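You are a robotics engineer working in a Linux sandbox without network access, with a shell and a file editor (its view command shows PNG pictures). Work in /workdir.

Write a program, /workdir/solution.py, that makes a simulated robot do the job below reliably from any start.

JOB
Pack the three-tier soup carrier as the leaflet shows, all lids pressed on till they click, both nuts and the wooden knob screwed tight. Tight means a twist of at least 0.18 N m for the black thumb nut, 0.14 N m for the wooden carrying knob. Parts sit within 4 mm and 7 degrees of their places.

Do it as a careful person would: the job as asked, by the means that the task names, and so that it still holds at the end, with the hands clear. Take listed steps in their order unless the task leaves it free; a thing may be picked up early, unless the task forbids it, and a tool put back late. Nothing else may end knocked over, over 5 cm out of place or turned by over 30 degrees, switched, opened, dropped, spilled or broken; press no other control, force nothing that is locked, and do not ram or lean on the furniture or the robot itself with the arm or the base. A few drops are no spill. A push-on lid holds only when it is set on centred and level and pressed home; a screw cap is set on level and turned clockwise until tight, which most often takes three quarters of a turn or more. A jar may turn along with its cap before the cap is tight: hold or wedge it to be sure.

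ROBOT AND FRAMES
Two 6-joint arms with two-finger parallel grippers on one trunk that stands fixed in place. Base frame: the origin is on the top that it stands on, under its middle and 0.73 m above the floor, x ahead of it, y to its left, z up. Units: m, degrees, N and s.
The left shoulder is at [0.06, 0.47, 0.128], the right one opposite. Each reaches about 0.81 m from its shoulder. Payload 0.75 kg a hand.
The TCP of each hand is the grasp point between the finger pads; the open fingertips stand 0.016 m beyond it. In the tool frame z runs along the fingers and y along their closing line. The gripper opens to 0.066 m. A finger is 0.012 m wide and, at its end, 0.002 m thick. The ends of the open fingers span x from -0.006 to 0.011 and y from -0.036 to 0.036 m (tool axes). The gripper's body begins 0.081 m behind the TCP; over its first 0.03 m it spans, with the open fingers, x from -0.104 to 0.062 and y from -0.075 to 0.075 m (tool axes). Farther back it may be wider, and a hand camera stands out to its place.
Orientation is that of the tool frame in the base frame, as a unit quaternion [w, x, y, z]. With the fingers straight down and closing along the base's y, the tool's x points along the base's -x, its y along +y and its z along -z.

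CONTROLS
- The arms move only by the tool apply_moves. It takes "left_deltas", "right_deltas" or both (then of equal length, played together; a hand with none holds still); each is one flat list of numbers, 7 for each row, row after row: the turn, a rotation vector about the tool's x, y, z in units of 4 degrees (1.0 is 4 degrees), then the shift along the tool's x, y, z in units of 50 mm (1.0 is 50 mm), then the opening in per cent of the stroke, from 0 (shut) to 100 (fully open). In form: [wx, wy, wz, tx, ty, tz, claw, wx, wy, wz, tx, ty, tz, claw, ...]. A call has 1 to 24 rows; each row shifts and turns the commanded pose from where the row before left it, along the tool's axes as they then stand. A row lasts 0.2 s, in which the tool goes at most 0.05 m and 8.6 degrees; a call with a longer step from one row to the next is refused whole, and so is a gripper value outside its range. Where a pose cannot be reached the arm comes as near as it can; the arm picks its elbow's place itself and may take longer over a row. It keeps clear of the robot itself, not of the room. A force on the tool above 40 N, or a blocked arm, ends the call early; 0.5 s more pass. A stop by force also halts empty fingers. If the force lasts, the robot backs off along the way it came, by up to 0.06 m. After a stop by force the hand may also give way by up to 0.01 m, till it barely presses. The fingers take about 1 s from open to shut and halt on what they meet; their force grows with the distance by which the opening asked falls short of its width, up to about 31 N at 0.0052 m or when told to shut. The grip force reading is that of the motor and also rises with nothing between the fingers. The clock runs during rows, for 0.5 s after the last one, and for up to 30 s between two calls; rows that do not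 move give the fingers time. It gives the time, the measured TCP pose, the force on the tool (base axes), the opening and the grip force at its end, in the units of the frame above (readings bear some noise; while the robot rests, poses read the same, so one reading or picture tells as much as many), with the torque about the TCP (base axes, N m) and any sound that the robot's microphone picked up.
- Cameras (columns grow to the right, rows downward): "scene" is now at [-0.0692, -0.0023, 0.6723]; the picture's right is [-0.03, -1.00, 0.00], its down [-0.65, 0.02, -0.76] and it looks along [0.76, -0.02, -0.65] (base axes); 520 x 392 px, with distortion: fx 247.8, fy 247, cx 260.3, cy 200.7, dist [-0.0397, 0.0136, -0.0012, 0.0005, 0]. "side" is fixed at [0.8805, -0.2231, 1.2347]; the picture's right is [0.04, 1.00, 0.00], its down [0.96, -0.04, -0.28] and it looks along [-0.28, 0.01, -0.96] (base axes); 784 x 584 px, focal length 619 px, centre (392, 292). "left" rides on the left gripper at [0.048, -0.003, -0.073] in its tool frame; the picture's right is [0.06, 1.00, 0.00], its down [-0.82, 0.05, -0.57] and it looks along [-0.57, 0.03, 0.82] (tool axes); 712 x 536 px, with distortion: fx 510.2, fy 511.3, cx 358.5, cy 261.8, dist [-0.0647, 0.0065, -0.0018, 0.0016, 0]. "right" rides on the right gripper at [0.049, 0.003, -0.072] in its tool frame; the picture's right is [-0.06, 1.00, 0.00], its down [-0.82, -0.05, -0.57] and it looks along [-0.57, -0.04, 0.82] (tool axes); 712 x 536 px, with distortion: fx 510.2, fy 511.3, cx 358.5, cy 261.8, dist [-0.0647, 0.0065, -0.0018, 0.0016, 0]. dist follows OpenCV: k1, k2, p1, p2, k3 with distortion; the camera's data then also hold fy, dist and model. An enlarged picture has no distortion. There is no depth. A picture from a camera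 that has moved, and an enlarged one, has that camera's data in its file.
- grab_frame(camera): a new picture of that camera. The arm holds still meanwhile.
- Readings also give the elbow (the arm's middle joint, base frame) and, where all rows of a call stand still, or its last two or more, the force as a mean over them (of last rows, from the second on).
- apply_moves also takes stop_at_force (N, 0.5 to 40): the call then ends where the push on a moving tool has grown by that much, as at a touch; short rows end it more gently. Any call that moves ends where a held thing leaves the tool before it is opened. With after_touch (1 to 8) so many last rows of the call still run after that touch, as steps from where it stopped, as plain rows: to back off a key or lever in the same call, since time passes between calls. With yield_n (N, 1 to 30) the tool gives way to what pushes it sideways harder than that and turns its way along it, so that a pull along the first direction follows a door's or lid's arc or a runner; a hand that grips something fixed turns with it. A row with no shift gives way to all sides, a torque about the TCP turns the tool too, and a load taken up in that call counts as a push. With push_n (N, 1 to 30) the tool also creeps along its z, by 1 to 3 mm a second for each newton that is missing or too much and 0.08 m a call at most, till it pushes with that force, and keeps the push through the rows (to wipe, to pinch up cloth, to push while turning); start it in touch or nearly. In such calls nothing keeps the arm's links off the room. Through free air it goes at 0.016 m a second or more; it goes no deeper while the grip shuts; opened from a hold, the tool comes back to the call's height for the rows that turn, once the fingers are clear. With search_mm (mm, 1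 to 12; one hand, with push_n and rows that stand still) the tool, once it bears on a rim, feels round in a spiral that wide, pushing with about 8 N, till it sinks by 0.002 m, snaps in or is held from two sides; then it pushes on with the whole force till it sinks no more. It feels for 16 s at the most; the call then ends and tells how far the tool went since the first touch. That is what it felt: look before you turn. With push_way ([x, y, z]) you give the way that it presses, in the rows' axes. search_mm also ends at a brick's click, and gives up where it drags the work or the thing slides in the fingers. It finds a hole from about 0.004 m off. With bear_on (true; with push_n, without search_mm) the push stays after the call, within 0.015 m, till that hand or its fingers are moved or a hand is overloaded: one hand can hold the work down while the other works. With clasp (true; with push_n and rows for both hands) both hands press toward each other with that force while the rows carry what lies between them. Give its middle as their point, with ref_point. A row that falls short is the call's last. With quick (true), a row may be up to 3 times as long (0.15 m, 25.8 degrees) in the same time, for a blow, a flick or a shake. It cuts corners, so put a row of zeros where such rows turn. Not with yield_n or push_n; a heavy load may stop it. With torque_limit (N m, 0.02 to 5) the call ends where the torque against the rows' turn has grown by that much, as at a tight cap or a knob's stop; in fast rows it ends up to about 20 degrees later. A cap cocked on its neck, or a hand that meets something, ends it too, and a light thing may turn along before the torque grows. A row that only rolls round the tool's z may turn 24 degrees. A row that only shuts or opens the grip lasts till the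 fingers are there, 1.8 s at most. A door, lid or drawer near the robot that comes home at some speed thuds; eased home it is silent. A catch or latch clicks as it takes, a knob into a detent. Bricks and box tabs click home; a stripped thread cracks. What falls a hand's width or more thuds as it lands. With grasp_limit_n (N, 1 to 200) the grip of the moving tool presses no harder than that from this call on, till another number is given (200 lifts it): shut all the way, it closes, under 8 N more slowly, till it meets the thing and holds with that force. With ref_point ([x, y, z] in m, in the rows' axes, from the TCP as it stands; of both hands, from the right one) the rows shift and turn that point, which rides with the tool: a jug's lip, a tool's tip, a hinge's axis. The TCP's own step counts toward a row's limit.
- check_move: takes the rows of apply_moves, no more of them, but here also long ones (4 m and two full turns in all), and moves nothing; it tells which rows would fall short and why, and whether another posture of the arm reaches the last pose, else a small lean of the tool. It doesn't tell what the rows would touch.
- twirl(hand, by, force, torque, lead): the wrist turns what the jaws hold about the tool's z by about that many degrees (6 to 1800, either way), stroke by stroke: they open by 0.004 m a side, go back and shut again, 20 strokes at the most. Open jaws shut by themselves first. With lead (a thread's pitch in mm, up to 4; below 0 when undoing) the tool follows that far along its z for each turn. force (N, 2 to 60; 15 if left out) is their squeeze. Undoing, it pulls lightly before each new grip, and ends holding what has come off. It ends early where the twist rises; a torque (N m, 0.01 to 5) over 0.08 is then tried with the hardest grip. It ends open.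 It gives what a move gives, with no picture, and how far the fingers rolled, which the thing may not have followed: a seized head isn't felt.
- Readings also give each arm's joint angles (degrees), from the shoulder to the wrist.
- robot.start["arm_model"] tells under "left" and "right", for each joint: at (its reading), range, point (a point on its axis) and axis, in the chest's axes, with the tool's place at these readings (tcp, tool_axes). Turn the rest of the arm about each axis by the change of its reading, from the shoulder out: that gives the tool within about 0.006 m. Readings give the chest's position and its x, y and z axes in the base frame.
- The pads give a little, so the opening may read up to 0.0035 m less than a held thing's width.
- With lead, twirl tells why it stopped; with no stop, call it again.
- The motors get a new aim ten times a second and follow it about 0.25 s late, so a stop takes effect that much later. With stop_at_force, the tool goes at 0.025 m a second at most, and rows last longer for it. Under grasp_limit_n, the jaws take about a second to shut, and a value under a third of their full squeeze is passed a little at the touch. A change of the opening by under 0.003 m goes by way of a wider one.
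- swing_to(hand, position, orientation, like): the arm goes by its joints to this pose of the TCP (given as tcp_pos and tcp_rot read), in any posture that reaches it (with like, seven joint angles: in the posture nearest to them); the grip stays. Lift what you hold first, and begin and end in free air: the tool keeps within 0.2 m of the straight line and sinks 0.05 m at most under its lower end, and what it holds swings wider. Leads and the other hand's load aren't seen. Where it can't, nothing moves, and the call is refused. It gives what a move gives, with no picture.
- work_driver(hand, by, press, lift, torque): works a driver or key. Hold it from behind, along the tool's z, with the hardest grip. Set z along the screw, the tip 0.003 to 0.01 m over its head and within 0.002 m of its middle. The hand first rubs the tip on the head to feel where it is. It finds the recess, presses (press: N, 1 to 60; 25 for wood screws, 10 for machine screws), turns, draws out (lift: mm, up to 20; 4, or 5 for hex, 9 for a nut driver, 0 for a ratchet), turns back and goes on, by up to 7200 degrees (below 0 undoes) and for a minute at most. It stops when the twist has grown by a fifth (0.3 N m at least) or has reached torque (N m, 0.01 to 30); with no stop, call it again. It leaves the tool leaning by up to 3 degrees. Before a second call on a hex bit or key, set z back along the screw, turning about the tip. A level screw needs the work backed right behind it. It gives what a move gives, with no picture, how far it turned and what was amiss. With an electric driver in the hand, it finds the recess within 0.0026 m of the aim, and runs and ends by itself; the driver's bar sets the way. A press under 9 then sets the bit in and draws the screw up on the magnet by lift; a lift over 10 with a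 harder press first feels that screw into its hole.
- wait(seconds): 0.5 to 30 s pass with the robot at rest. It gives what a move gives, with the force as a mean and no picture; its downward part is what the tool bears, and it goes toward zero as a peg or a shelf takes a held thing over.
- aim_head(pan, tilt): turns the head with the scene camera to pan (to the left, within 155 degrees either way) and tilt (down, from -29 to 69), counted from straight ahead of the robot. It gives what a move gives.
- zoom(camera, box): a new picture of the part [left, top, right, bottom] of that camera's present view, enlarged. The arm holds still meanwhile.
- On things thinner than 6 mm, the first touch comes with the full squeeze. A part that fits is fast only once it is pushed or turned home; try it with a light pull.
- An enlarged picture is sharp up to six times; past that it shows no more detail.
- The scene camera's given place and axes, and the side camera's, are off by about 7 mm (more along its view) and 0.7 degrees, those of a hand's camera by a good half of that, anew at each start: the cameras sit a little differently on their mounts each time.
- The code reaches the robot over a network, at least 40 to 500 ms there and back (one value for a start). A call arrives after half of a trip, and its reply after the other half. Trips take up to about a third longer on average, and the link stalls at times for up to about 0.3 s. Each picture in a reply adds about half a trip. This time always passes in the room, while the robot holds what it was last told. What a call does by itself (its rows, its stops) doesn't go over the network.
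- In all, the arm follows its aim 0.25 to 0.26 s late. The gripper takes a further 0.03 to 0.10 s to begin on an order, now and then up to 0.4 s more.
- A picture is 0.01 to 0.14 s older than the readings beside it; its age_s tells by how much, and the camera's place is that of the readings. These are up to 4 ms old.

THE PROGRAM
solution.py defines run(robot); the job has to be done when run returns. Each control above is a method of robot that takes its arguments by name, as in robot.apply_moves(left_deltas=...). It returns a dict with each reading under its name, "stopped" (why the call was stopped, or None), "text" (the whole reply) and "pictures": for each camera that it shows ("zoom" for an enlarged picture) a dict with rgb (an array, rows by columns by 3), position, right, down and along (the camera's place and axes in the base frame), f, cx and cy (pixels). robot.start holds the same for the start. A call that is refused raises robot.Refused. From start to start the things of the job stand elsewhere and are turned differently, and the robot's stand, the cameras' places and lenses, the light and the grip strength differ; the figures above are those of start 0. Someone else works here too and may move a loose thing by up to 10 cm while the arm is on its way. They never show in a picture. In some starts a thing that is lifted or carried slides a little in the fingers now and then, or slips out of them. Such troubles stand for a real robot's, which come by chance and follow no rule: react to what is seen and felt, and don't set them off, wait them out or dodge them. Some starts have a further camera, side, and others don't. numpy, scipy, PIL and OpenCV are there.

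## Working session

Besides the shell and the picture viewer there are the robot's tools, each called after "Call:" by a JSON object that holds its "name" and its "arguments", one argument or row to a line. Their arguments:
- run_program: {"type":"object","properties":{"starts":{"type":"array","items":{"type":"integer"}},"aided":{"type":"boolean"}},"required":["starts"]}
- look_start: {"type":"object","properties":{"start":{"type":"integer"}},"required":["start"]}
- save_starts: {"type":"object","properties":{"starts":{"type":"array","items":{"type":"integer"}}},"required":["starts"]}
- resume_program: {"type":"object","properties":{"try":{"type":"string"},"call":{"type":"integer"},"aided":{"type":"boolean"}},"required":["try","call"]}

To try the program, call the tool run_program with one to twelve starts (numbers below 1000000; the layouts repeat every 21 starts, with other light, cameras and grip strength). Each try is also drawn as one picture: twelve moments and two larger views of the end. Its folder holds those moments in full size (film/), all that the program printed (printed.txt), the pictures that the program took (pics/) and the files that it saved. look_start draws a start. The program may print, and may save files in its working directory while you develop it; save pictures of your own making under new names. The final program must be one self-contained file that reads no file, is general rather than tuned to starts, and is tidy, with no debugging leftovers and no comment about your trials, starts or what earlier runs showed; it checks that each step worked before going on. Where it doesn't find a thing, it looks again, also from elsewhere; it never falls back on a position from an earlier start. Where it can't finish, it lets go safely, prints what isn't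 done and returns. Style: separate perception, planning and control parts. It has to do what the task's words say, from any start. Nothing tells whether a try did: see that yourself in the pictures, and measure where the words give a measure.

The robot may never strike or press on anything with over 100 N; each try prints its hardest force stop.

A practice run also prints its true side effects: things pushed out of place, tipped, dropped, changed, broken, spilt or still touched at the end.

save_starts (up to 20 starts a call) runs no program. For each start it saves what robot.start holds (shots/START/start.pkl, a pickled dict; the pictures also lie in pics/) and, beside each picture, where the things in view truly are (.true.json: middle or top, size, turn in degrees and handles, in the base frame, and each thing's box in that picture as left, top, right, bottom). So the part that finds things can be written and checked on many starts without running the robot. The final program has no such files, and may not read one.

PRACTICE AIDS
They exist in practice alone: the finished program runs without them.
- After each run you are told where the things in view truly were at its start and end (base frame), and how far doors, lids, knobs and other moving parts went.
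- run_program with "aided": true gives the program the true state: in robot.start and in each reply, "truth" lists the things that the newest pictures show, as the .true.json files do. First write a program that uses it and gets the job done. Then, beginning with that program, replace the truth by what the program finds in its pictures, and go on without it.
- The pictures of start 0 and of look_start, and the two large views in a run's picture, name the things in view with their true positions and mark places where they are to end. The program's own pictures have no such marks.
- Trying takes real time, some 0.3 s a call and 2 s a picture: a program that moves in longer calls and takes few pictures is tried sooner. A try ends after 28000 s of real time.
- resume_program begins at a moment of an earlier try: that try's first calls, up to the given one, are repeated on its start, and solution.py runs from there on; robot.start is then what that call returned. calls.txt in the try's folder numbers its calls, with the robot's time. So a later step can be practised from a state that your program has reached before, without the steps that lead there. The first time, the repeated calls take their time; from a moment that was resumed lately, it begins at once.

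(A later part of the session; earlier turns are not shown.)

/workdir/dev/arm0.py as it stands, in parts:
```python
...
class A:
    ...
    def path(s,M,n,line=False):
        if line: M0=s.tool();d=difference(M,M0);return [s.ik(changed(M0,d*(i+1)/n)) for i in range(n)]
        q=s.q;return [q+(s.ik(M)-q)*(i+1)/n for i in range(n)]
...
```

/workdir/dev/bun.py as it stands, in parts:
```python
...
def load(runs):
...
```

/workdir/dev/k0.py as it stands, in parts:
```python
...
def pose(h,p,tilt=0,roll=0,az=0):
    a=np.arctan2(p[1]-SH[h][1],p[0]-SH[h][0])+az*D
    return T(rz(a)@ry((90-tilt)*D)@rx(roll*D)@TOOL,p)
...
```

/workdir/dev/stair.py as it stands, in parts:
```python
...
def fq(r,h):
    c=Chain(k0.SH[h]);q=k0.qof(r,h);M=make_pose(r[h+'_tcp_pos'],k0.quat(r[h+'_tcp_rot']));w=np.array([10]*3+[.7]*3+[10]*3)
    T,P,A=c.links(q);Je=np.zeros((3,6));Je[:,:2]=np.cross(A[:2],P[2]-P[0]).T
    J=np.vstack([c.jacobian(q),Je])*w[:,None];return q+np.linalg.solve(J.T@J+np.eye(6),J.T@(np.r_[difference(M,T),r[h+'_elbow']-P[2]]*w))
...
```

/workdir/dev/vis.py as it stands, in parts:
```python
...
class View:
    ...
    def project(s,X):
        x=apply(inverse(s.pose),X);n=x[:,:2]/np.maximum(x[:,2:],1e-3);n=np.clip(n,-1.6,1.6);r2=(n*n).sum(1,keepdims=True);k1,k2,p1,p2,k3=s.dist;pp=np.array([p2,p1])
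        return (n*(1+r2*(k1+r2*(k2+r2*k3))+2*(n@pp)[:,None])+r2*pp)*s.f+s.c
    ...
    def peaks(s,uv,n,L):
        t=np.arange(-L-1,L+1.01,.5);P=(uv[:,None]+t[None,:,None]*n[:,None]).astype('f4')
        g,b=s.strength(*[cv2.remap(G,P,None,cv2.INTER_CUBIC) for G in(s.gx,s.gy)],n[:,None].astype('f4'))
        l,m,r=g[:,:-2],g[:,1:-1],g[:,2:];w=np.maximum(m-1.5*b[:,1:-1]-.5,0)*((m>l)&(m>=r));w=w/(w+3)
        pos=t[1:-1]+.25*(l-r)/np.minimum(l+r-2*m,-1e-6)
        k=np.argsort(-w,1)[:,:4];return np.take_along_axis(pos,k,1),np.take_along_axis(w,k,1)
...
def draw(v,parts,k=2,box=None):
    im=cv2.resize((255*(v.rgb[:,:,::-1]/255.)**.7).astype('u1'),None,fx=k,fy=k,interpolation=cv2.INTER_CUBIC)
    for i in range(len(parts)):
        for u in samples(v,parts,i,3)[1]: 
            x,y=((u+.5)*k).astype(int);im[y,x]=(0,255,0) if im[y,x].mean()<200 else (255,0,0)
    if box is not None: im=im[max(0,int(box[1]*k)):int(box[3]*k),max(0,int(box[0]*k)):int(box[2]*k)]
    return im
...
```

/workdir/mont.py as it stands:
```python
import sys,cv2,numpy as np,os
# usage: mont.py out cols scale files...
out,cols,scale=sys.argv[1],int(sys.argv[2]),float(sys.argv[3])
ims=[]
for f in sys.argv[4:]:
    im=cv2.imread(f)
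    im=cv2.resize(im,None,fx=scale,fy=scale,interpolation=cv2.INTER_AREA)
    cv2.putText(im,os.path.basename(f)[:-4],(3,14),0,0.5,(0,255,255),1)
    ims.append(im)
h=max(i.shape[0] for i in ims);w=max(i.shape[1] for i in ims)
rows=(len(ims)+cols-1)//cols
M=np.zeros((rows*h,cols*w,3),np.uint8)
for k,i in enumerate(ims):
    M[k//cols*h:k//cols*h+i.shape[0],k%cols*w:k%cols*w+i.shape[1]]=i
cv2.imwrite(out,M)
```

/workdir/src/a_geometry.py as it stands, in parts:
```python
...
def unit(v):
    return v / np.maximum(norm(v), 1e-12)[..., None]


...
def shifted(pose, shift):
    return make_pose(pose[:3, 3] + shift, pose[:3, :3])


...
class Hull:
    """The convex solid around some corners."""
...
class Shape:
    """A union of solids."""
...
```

Call:
{"name": "run_program", "arguments": {
  "starts": [8]
}}

```text
start 8: the program ran to its end; ended at 117 s after 126 calls; force stops 0; side effects: none; picture: runs/012_start8/film.png
truly, at the start (base frame, m): carrier frame middle [0.51, -0.05, 0.093], turned 90.0 degrees; blue tin middle [0.405, -0.498, 0.034], turned 87.0 degrees; green tin middle [0.63, -0.427, 0.034], turned 17.0 degrees; red soup tin middle [0.394, 0.317, 0.034], turned 75.0 degrees; mini roll middle [0.452, -0.366, 0.024], turned -123.0 degrees; mini roll middle [0.402, -0.205, 0.024], turned 90.0 degrees; mini roll middle [0.247, -0.339, 0.015], turned -119.0 degrees; mini roll middle [0.66, -0.081, 0.015], turned -49.0 degrees; chutney pot middle [0.379, -0.127, 0.015], turned 41.0 degrees; oil phial middle [0.693, 0.211, 0.028], turned 171.0 degrees; chutney pot middle [0.594, -0.24, 0.024], turned -128.0 degrees; oil phial middle [0.719, 0.25, 0.01], turned -95.0 degrees; carrier yoke middle [0.475, 0.105, 0.026], turned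 157.0 degrees; carrier spoon middle [0.541, 0.18, 0.083], turned 90.0 degrees; chutney lid middle [0.491, -0.21, 0.017], turned -2.0 degrees; chutney lid middle [0.655, -0.157, 0.013], turned -177.0 degrees
truly, at the end (base frame, m): carrier frame middle [0.51, -0.05, 0.093], turned 90.0 degrees; blue tin middle [0.405, -0.498, 0.034], turned 87.0 degrees; green tin middle [0.63, -0.427, 0.034], turned 17.0 degrees; red soup tin middle [0.394, 0.317, 0.034], turned 75.0 degrees; mini roll middle [0.452, -0.366, 0.024], turned -123.0 degrees; mini roll middle [0.402, -0.205, 0.024], turned 90.0 degrees; mini roll middle [0.247, -0.339, 0.015], turned -119.0 degrees; mini roll middle [0.66, -0.081, 0.015], turned -49.0 degrees; chutney pot middle [0.379, -0.127, 0.015], turned 41.0 degrees; oil phial middle [0.693, 0.211, 0.028], turned 171.0 degrees; chutney pot middle [0.594, -0.24, 0.024], turned -128.0 degrees; oil phial middle [0.719, 0.25, 0.01], turned -95.0 degrees; carrier yoke middle [0.475, 0.105, 0.026], turned 157.0 degrees; carrier spoon middle [0.541, 0.18, 0.083], turned 90.0 degrees; chutney lid middle [0.491, -0.21, 0.017], turned -2.0 degrees; chutney lid middle [0.655, -0.157, 0.013], turned -177.0 degrees
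0.8000000000000007 [ 0.04  0.66 -0.04  0.81 -0.2  -0.6 ] None
0.8000000000000007 [ 0.12  0.58 -0.08 -0.54  0.04  0.34] None
```

```bash
cd /workdir/dev; cat > /tmp/a.py <<'E'
import sys;sys.path.insert(0,'/workdir/dev')
from stair import *
np.set_printoptions(formatter={'float':'{:4.1f}'.format})
log=pickle.load(open('/workdir/runs/012_start8/log.pkl','rb'))
for h in SIDES[1:]:
  for tag in list(dict.fromkeys(l['tag'] for l in log))[1:]:
    L=[l for l in log if l['tag']==tag];p=(np.array([l['r'][h+'_tcp_pos'] for l in L])-log[1]['r'][h+'_tcp_pos'])*1e3
    print(h,tag);print(p.T);print('Fx',np.array([l['r'][h+'_ft_force'][0] for l in L]))
E
python3 /tmp/a.py
```

```text
right AB
[[ 4.6 -6.2  5.7 -7.2  4.2 -4.9  5.8 -4.5  3.7 -4.5  7.1 -3.1]
 [-2.6  4.1 -2.3  6.8 -3.5  6.1 -3.4  5.4 -3.2  4.9 -3.5  4.1]
 [ 0.0 -17.9 -2.9 -19.8 -3.9 -17.7 -3.5 -17.4 -3.4 -17.0 -3.0 -17.2]]
Fx [-0.8 -3.8  0.3 -5.3  4.5  1.3  1.9  0.4  1.3 -0.2  1.7  0.5]
right x1
[[-1.3 -0.5 -0.4 -0.4 -0.3 -0.4 -0.3 -0.2 -0.1  0.2]
 [ 2.4  2.2  2.0  1.9  1.9  1.8  1.4  1.4  1.3  1.2]
 [-15.4 -14.2 -14.0 -13.8 -13.7 -13.5 -13.4 -13.2 -13.1 -14.2]]
Fx [-3.7  1.1 -2.4  5.3  4.3  4.1 -2.1  1.6  0.2 12.7]
right z1
[[ 0.1  0.1  0.1  0.1 -0.3 -0.3 -0.3 -0.1 -0.2  0.0]
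 [ 1.2  1.1  1.1  1.0  1.0  1.0  1.0  1.0  0.9  1.0]
 [-14.2 -14.1 -13.9 -13.8 -13.6 -13.4 -13.3 -13.1 -13.1 -12.9]]
Fx [ 8.8  1.9  2.0  1.0 -2.0  6.7  1.5 10.5  0.2  2.4]
right z4
[[ 0.0  0.8 -0.5  0.4 -0.1  1.0 -0.3  0.8 -0.2  0.8]
 [ 1.0  1.1  1.0  1.0  0.9  1.1  0.7  1.0  0.6  1.1]
 [-12.7 -12.7 -12.6 -12.5 -12.4 -12.1 -12.2 -11.9 -11.6 -12.2]]
Fx [-0.7  5.6 -3.9  4.7 -1.9  8.6 -1.5  8.8  2.4  9.2]
right z12
[[-1.9  1.0 -1.3  1.0 -1.9  0.8 -0.7  1.8 -0.4  1.7]
 [ 0.5  1.1  0.4  1.0  0.3  0.9  0.6  1.0  0.3  1.1]
 [-11.8 -14.3 -10.3 -13.9 -10.5 -14.5 -8.8 -12.4 -7.9 -12.1]]
Fx [-2.6  8.8 -3.6  8.2 -1.6  7.5 -4.1  5.6 -5.1  4.9]
right rz
[[-0.4 -0.2 -0.1  0.0  0.0  0.0  0.1  0.0  0.0  0.0]
 [ 0.7  0.7  0.7  0.7  0.7  0.7  0.7  0.7  0.6  0.6]
 [-12.1 -11.6 -11.6 -11.6 -11.5 -11.4 -11.3 -11.3 -11.3 -11.2]]
Fx [-5.4  1.0  1.1  1.4  1.6  1.7  5.4  5.1  7.1  7.1]
right 0
[[ 0.0  0.0  0.0 -0.2 -0.2 -0.2 -0.2 -0.2 -0.3 -0.3]
 [ 0.6  0.6  0.6  0.5  0.5  0.5  0.5  0.5  0.5  0.5]
 [-11.2 -11.2 -11.1 -10.7 -10.7 -10.6 -10.6 -10.5 -10.5 -10.4]]
Fx [ 3.6  4.2  3.3  3.8  3.4  3.7  3.8  3.2  3.0  2.3]
right 0x4
[[-0.3 -0.3 -0.3 -0.3 -0.3 -0.3 -0.3 -0.3 -0.3 -0.3]
 [ 0.5  0.5  0.6  0.5  0.5  0.5  0.5  0.5  0.5  0.5]
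 [-10.4 -10.3 -10.2 -10.1 -10.0 -10.0 -9.9 -9.8 -9.8 -9.7]]
Fx [ 2.7  2.9  2.5  1.6  2.9  2.1  1.9  2.0  2.3  1.5]
right j2
[[-0.3  0.0 -0.6  0.3 -0.8 -0.3 -1.1 -1.2 -1.2 -0.3]
 [ 0.8  0.8  0.6  0.6  0.2  1.0  0.4  0.7  0.4  0.6]
 [-6.5 -16.1 -9.3 -13.2 -10.0 -13.1 -7.7 -14.3 -9.9 -15.2]]
Fx [10.2 -7.1  1.8  0.7  2.1 -4.4  6.6 -5.8  2.7 -6.1]
right y
[[-0.9 -0.8 -0.7 -0.2 -0.1  0.0 -0.2 -0.1 -0.3 -0.5 -0.6 -0.5 -0.6 -0.6 -0.5 -0.4 -0.6 -0.5 -0.4 -0.3 -0.3 -0.2  0.0 -0.1 -0.1 -0.1 -0.3 -0.5 -0.4 -0.4]
 [ 0.6  0.6  0.6  0.4  0.5  0.5  0.8  0.8  1.6  1.6  2.1  2.4  3.4  3.6  3.6  3.7  4.4  4.5  5.3  5.4  5.4  5.5  5.6  6.4  6.7  6.8  7.2  8.6  8.7  8.7]
 [-15.2 -14.9 -14.7 -14.2 -13.9 -13.7 -13.5 -13.3 -13.1 -12.9 -12.7 -12.5 -12.5 -12.3 -12.1 -11.7 -11.5 -11.3 -10.8 -10.7 -10.5 -10.4 -10.0 -10.0 -9.9 -9.8 -9.7 -9.6 -9.6 -9.5]]
Fx [ 0.4 -3.6 -3.0 -5.0 -1.1 -2.2 -2.3  2.7 -1.0 -3.8 -3.9 -2.5 -6.1 -5.2 -4.4 -4.3 -5.9 -5.8 -7.3 -5.0 -5.3 -3.8 -3.7 -7.6  1.7  1.9 -0.6 -2.0 -1.6 -2.2]
```

```bash
cd /workdir; cp solution.py dev/exp_servo.py
ls runs/009_start8/pics | grep png | tr '\n' ' '; python3 mont.py v/a.png 3 0.9 $(ls runs/009_start8/pics/*zoom*.png) $(ls runs/009_start11/pics/*zoom*.png | sed -n 4p)
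```

```text
000_left.png 000_right.png 000_scene.png 000_side.png 004_scene.png 005_zoom.png 006_zoom.png 007_zoom.png 008_zoom.png 009_zoom.png 012_left.png 013_right.png 017_left.png 018_right.png 021_left.png 022_right.png 026_left.png 027_right.png 031_left.png 032_right.png 035_left.png 036_right.png 040_left.png 041_right.png 044_left.png 045_right.png 
```

View /workdir/v/a.png

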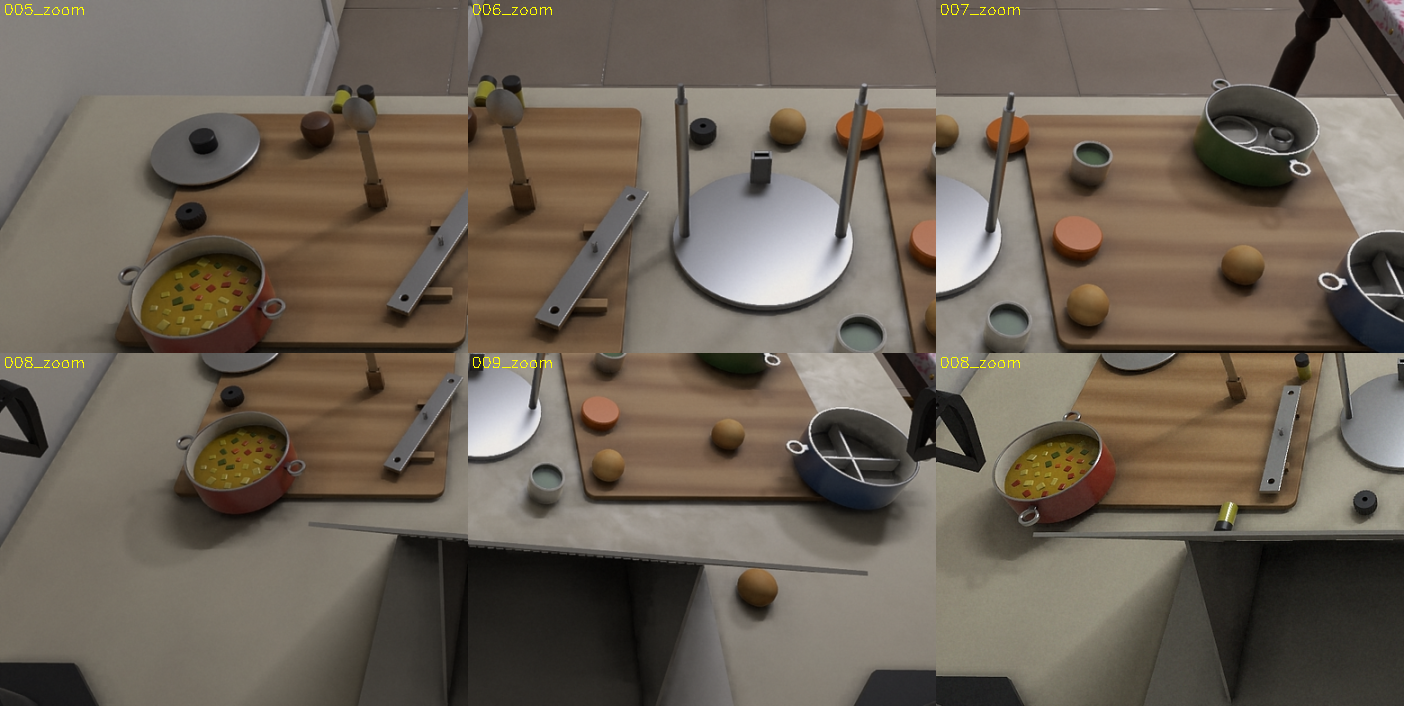

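```bash
cd /workdir; python3 mont.py v/a.png 4 0.62 $(ls runs/009_start11/pics/*left.png | tail -8) $(ls runs/009_start11/pics/*right.png | tail -8)
```

```text
(no output)
```

View /workdir/v/a.png

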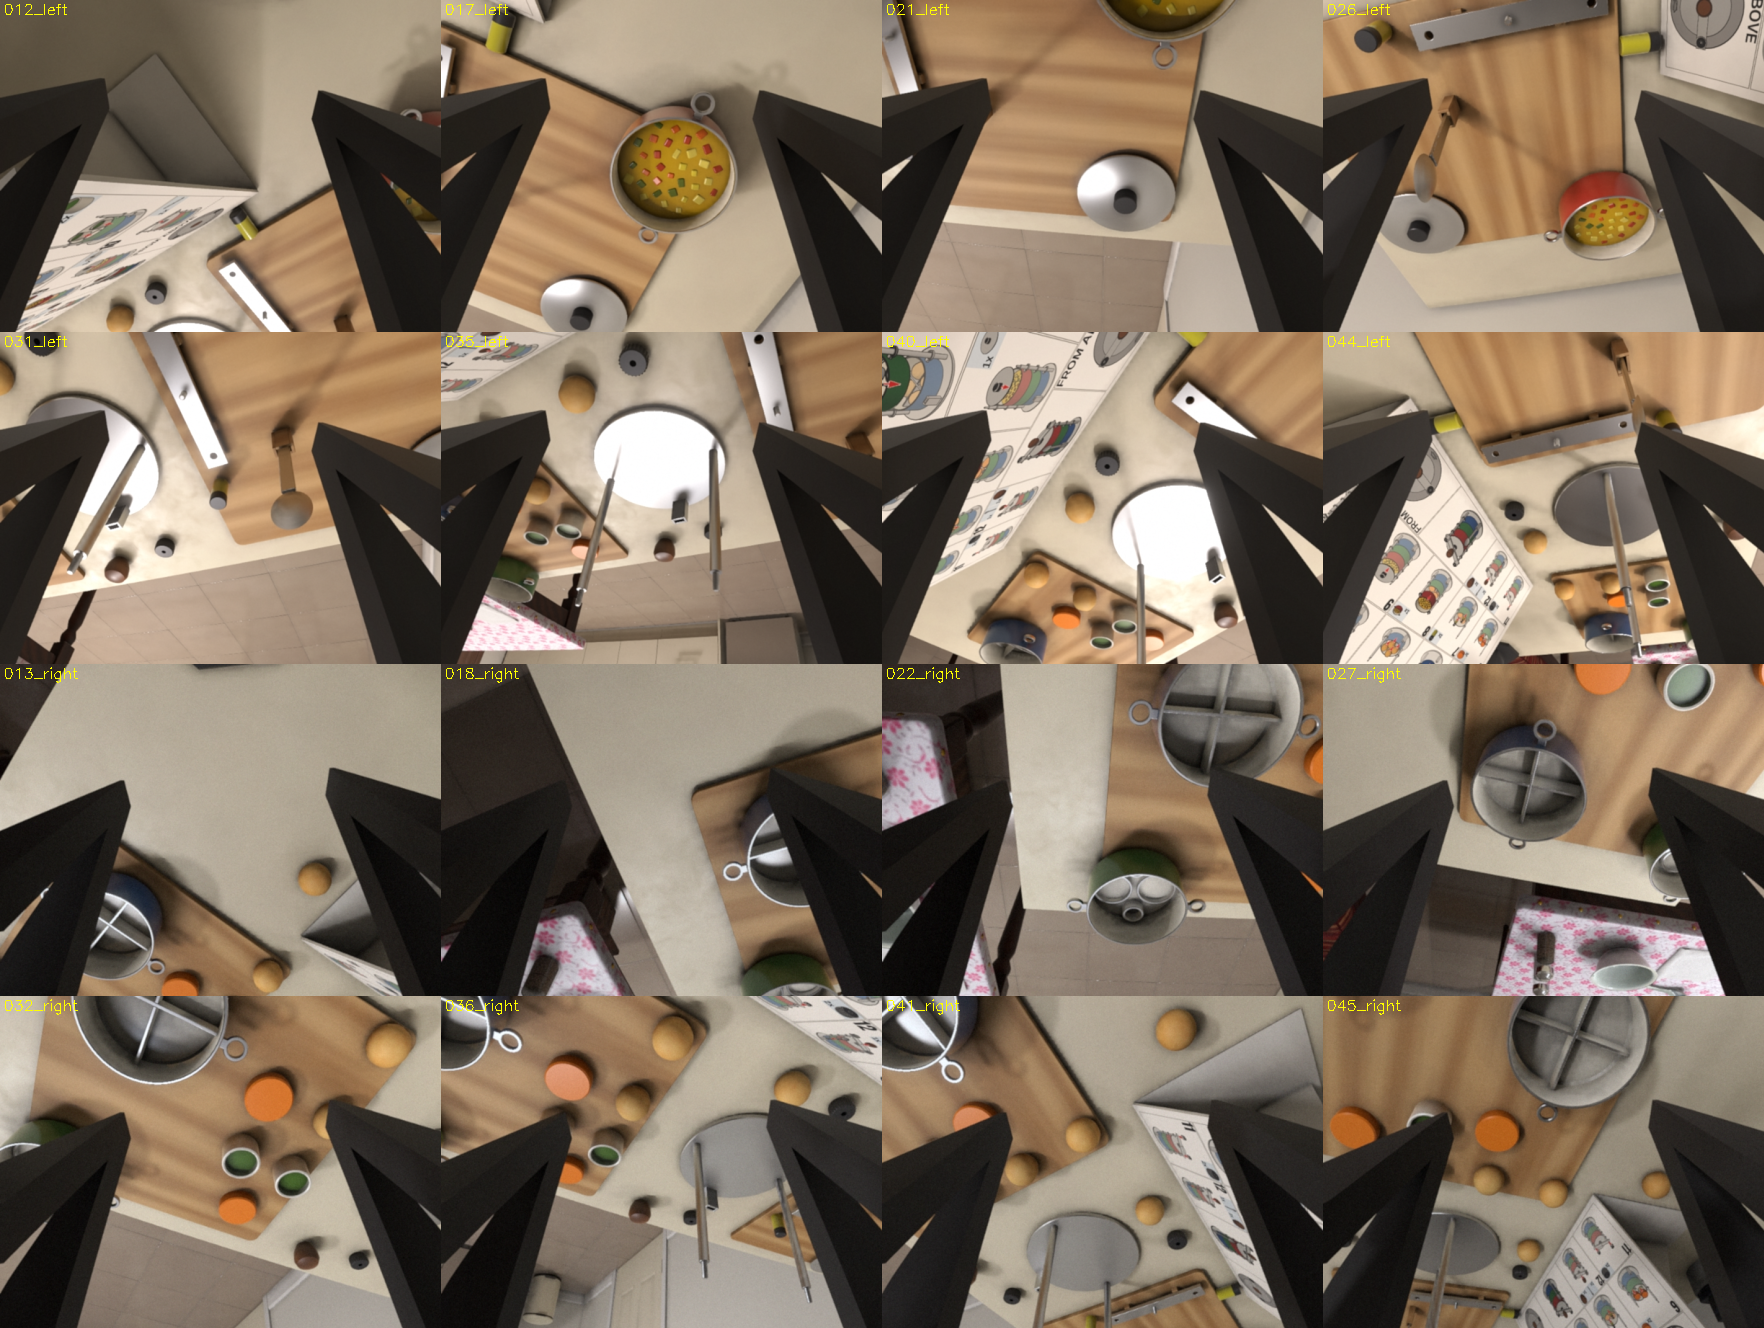

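```bash
cd /workdir; cat dev/fing.py dev/fing2.py; cat runs/009_start0/pics/012_left.json; python3 - <<'E'
import pickle
st,log=pickle.load(open('/workdir/runs/009_start0/log.pkl','rb'))
print({k:(v.tolist() if hasattr(v,'tolist') else v) for k,v in log[-1]['r']['pictures']['right'].items() if k!='rgb'})
print({k:(v.tolist() if hasattr(v,'tolist') else v) for k,v in log[5]['r']['pictures']['zoom'].items() if k!='rgb'})
E
ls runs/007_start0/pics/*.png runs/005_start0/pics/*.png | tr '\n' ' '
```

```text
from bun import *
G,parts=setup();V=[]
for h in SIDES:
    Dt=[g for g in G if g['h']==h];x=kinfit([(g['q'],g['read'],g['pose'],g['H']) for g in Dt],h);print(h,x.round(3).tolist())
    X=[inverse(k0.fk(g['q'],h))@g['read'] for g in Dt];X0=changed(X[0],np.mean([difference(a,X[0]) for a in X],0));print(X0.round(5).tolist())
    p=dict(Dt[0]['views'][0].raw);p['rgb']=np.mean([g['views'][0].rgb for g in Dt],0).astype('u1');v=View(p);v.pose=X0@make_pose(x[18:21]*MM,rotation(x[21:24]*DEG));V.append((v,32.95))
    if h=='right':
        st,log=pickle.load(open('/workdir/runs/005_start0/log.pkl','rb'));i=[i for i,l in enumerate(log) if l['tag']=='pic right'][0];print('closed',log[i-2]['r']['right_opening'])
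        c=View(log[i]['r']['pictures']['right']);c.pose=v.pose;V.append((c,0))
ims=[]
for v,o in V[:2]:
    for s in(-1,1):
        z,xx=np.meshgrid(np.arange(-70,25,.125),np.arange(-25,30,.125));uv=v.project(np.c_[xx.ravel(),0*z.ravel()+s*o,z.ravel()]*MM).reshape(*z.shape,2).astype('f4')
        im=cv2.remap((255*(v.rgb[:,:,::-1]/255.)**.45).astype('u1'),uv,None,cv2.INTER_CUBIC)
        for t in range(-70,30,10):
            im[::3,(t+70)*8]=(255,255,0);cv2.putText(im,str(t),((t+70)*8,12),0,.4,(0,0,255))
            if t>-25: im[(t+25)*8,::3]=(255,255,0);cv2.putText(im,str(t),(0,(t+25)*8),0,.4,(0,0,255))
        ims.append(im)
cv2.imwrite('/workdir/v/a.png',np.vstack([np.hstack(ims[:2]),np.hstack(ims[2:])]))
pickle.dump(V,open('fing.pkl','wb'))
from vis import *
np.set_printoptions(precision=2,suppress=True,linewidth=200)
V=pickle.load(open('fing.pkl','rb'))
# x0,x1,ztip,yin_tip,yout_tip, bx0,bx1,yin_b, ox1,yout_b
p=np.array([-1.2,8.8,15.3,0,1.5,-13.5,25.5,.5,25.5,19])
def lines(p,o):
    L=[]
    for s in(1,-1):
        a=[p[0],s*(o+p[3]),p[2]];b=[p[1],s*(o+p[3]),p[2]];c=[p[1],s*(o+p[4]),p[2]]
        L+=[(c,[p[8],s*(o+p[9]),-55],.05,.45),(b,[p[6],s*(o+p[7]),-55],.1,.5)]
        if o: L+=[(a,b,.1,.9),(a,[p[5],s*(o+p[7]),-55],.02,.62)]
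    t=np.linspace(0,1,30)[:,None]
    return np.vstack([np.add(a,(u+(w-u)*t)*np.subtract(b,a)) for a,b,u,w in L])*MM,np.vstack([np.tile(unit(np.subtract(b,a)),(30,1)) for a,b,u,w in L])
P0=[v.pose.copy() for v,o in V]
def pr(y):
    U=[];N=[]
    for k,(v,o) in enumerate(V):
        v.pose=shifted(P0[k],y[10+3*min(k,1):][:3]*MM);X,t=lines(y[:10],o);u=v.project(X);U.append(u);N.append(unit(v.project(X+t*1e-4)-u)[:,::-1]*[1,-1])
    return U,N
y=np.r_[p,np.zeros(6)];y0=y.copy();H0=np.diag(1/np.array([3]*10+[.3]*6)**2)
for L in(14,10,6,4,3,3):
    U,N=pr(y);pk=[v.peaks(u,n,L) for (v,o),u,n in zip(V,U,N)];pos,w=[np.vstack(c) for c in zip(*pk)]
    J=np.array([np.sum((np.vstack(pr(y+e*.01)[0])-np.vstack(U))*np.vstack(N),1)/.01 for e in np.eye(16)]).T
    d,W,e,H=em(J,pos,w,H0,-H0@(y-y0),np.geomspace(L/2,max(.6,L/5),10));y+=d
print(y,W.reshape(-1,30).mean(1),(W*e).reshape(-1,30).mean(1))
runs/005_start0/pics/000_left.png runs/005_start0/pics/000_right.png runs/005_start0/pics/000_scene.png runs/005_start0/pics/000_side.png runs/005_start0/pics/005_zoom.png runs/005_start0/pics/007_zoom.png runs/005_start0/pics/010_zoom.png runs/005_start0/pics/011_right.png runs/005_start0/pics/013_zoom.png runs/005_start0/pics/018_right.png runs/005_start0/pics/019_left.png runs/007_start0/pics/000_left.png runs/007_start0/pics/000_right.png runs/007_start0/pics/000_scene.png runs/007_start0/pics/000_side.png runs/007_start0/pics/006_left.png runs/007_start0/pics/007_right.png runs/007_start0/pics/009_left.png runs/007_start0/pics/010_right.png runs/007_start0/pics/013_left.png runs/007_start0/pics/014_right.png runs/007_start0/pics/016_left.png runs/007_start0/pics/017_right.png runs/007_start0/pics/019_left.png runs/007_start0/pics/021_right.png runs/007_start0/pics/026_side.png runs/007_start0/pics/028_left.png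 runs/007_start0/pics/029_right.png runs/007_start0/pics/033_side.png cat: runs/009_start0/pics/012_left.json: No such file or directory
Traceback (most recent call last):
  File "<stdin>", line 3, in <module>
KeyError: 'right'
```

```bash
cd /workdir; python3 - <<'E'
import pickle
st,log=pickle.load(open('/workdir/runs/009_start3/log.pkl','rb'))
print({k:(v.tolist() if hasattr(v,'tolist') else v) for k,v in log[-1]['r']['pictures']['right'].items() if k!='rgb'})
print({k:(v.tolist() if hasattr(v,'tolist') else v) for k,v in log[5]['r']['pictures']['zoom'].items() if k!='rgb'})
E
cat > dev/fing3.py <<'E'
from vis import *
V0=pickle.load(open('/workdir/dev/fing.pkl','rb'));P={'left':V0[0][0].pose,'right':V0[1][0].pose}
st,log=pickle.load(open('/workdir/runs/007_start0/log.pkl','rb'));V=[]
for l in log:
    if 'clock' in l['r']: r=l['r']
    t=l['tag'].split()
    if t[0]=='pic' and t[1]!='side':
        v=View(l['r']['pictures'][t[1]]);v.pose=P[t[1]];V.append((v,r[t[1]+'_opening']*500))
if __name__=='__main__':
  ims=[]
  for v,o in V:
    F=[[Shape(Hull([(x,s*(o+y),z) for x,y,z in[(-1.5,0,15.5),(8.5,0,15.5),(-1.5,2,15.5),(8.5,2,15.5),(-12.5,1,-50),(24,1,-50),(-12.5,18,-50),(24,18,-50)]])),np.eye(4)] for s in(1,-1)]
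    print(o,end=' ');v.rgb=(255*(v.rgb/255.)**.7).astype('u1');ims.append(draw(v,F,2,(130,80,590,280)))
  cv2.imwrite('/workdir/v/a.png',np.vstack([np.hstack(ims[i:i+2]) for i in(0,4,8,10)]))
E
cd dev; python3 fing3.py
```

```text
{'position': [0.4528, -0.5218, 0.3706], 'right': [-0.9686, 0.0809, -0.2353], 'down': [-0.1334, 0.6294, 0.7656], 'along': [0.2101, 0.7729, -0.5987], 'f': 510.2, 'cx': 358.5, 'cy': 261.8, 'fy': 511.3, 'dist': [-0.0647, 0.0065, -0.0018, 0.0016, 0.0], 'model': 'radial', 'age_s': 0.026}
{'position': [-0.0757, 0.0001, 0.6607], 'right': [0.0009, -1.0, 0.0], 'down': [-0.7436, -0.0007, -0.6686], 'along': [0.6686, 0.0006, -0.7436], 'f': 1014.0, 'cx': 261.1, 'cy': 256.1, 'age_s': 0.051}
32.95 32.95 22.950000000000003 22.950000000000003 15.0 15.0 6.45 6.45 0.0 0.0 5.2 5.2 
```

View /workdir/v/a.png

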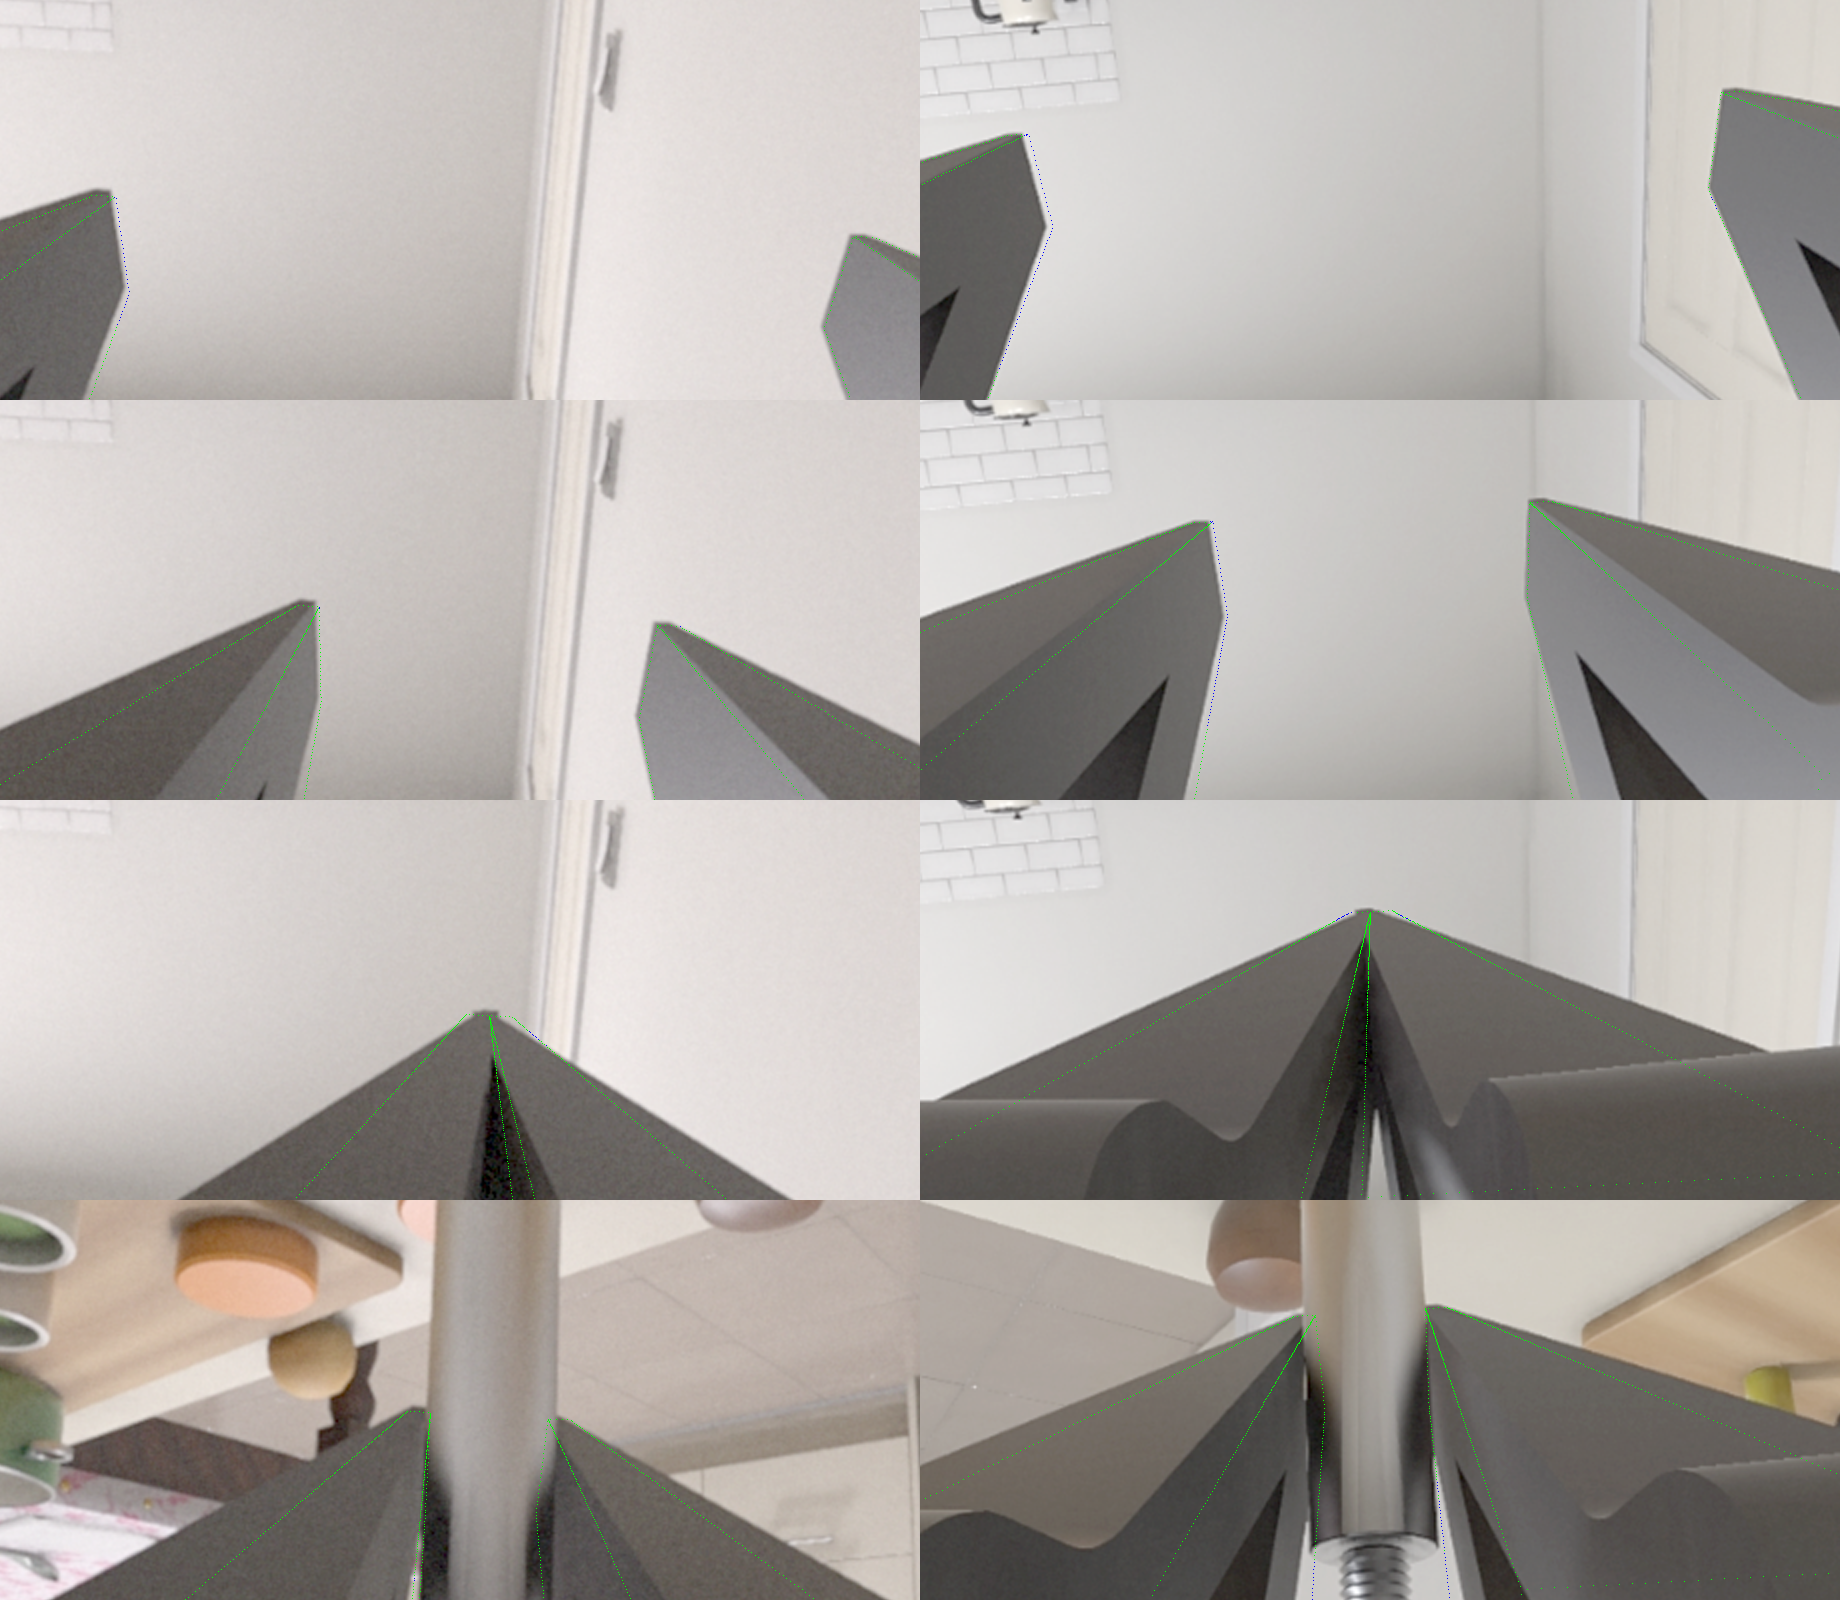

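```bash
cd /workdir/dev; cat > fing4.py <<'E'
from fing3 import *
np.set_printoptions(precision=2,suppress=True,linewidth=200)
V=V[:10]
# x0,x1,ztip,yin_tip,yout_tip, bx0,bx1,yin_b, ox1,yout_b   (b at z=-30)
p=np.array([-1.3,8.7,15.5,0,1.2,-9,18.5,2,19.5,14])
def lines(p,o):
    L=[]
    for s in(1,-1):
        a=[p[0],s*(o+p[3]),p[2]];b=[p[1],s*(o+p[3]),p[2]];c=[p[1],s*(o+p[4]),p[2]]
        L+=[(c,[p[8],s*(o+p[9]),-30],.05,.8),(b,[p[6],s*(o+p[7]),-30],.2,.9)]
        if o: L+=[(a,b,.1,.9),(a,[p[5],s*(o+p[7]),-30],.02,.9)]
    t=np.linspace(0,1,30)[:,None]
    return np.vstack([np.add(a,(u+(w-u)*t)*np.subtract(b,a)) for a,b,u,w in L])*MM,np.vstack([np.tile(unit(np.subtract(b,a)),(30,1)) for a,b,u,w in L])
P0=[v.pose.copy() for v,o in V]
def pr(y):
    U=[];N=[]
    for k,(v,o) in enumerate(V):
        v.pose=shifted(P0[k],y[10+3*(k%2):][:3]*MM);X,t=lines(y[:10],o);u=v.project(X);U.append(u);N.append(unit(v.project(X+t*1e-4)-u)[:,::-1]*[1,-1])
    return U,N
y=np.r_[p,np.zeros(6)];y0=y.copy();H0=np.diag(1/np.array([3]*10+[.1]*6)**2)
for L in(20,14,10,6,4,3,3):
    U,N=pr(y);pk=[v.peaks(u,n,L) for (v,o),u,n in zip(V,U,N)];pos,w=[np.vstack(c) for c in zip(*pk)]
    J=np.array([np.sum((np.vstack(pr(y+e*.01)[0])-np.vstack(U))*np.vstack(N),1)/.01 for e in np.eye(16)]).T
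    d,W,e,H=em(J,pos,w,H0,-H0@(y-y0),np.geomspace(L/2,max(.6,L/5),10));y+=d
print(y,W.mean(),np.sqrt((W*e*e).sum()/W.sum()))
ims=[]
for (v,o),u in zip(V,pr(y)[0]):
    im=(255*(v.rgb[:,:,::-1]/255.)**.5).astype('u1')
    for a in u.round().astype(int): cv2.circle(im,a,1,(0,255,0))
    ims.append(im)
cv2.imwrite('/workdir/v/a.png',cv2.resize(np.vstack([np.hstack([ims[i] for i in r]) for r in((1,3,5),(7,9,8))]),None,fx=.7,fy=.7,interpolation=cv2.INTER_AREA))
E
python3 fing4.py
```

```text
[ -0.97   9.02  14.88  -0.07   1.67 -17.74  17.7    4.67  17.67  22.3    0.12   0.39  -0.44  -0.11   0.24   0.44] 0.6596993434979105 0.4434705262304974
```

View /workdir/v/a.png

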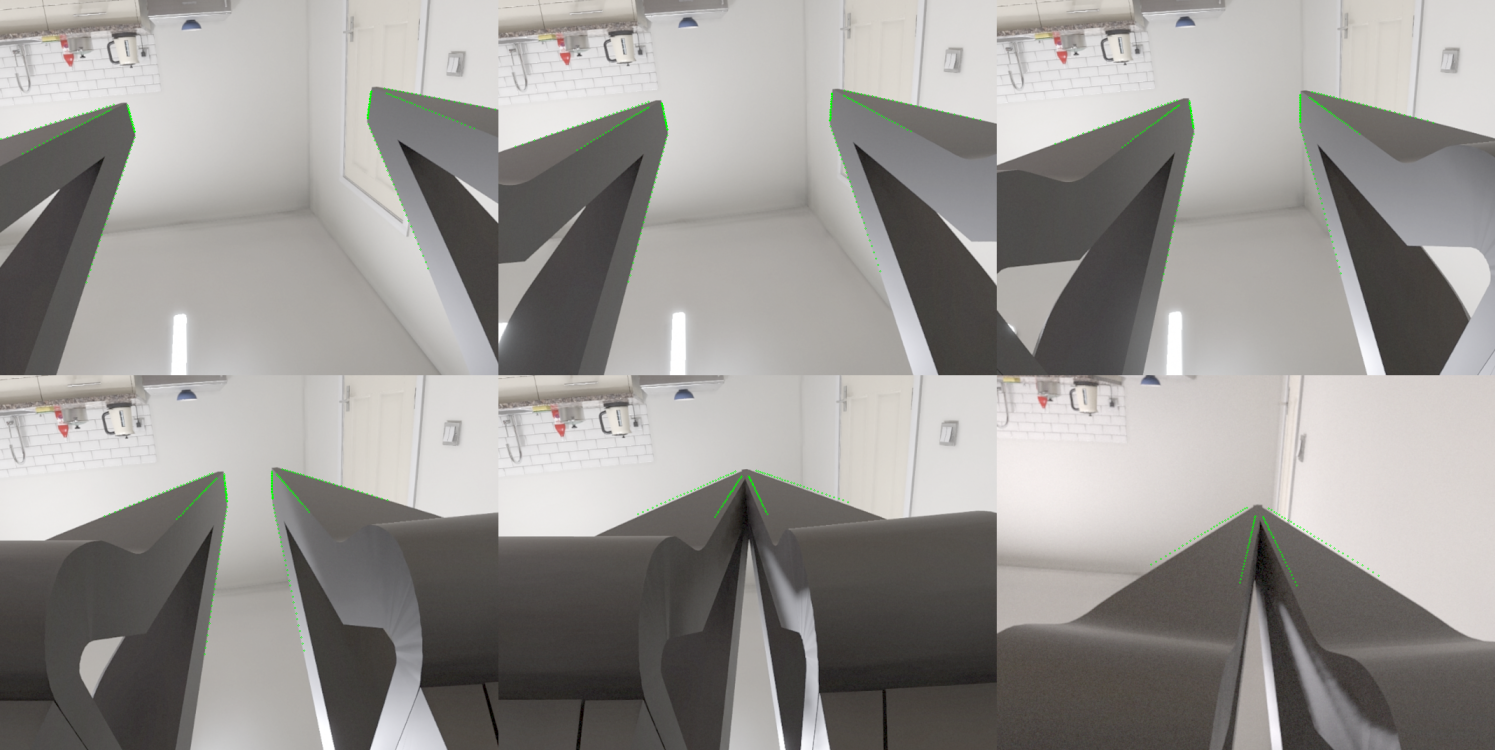

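```bash
cd /workdir; python3 - <<'E'
import cv2,numpy as np
ims=[cv2.resize(cv2.imread(f'runs/005_start0/pics/{n}.png'),(712,536)) for n in('005_zoom','007_zoom','010_zoom','018_right','019_left','013_zoom')]
im=np.vstack([np.hstack(ims[:3]),np.hstack(ims[3:])]);cv2.imwrite('v/a.png',cv2.resize((255*(im/255.)**.55).astype('u1'),None,fx=.85,fy=.85,interpolation=cv2.INTER_AREA))
E
```

```text
(no output)
```

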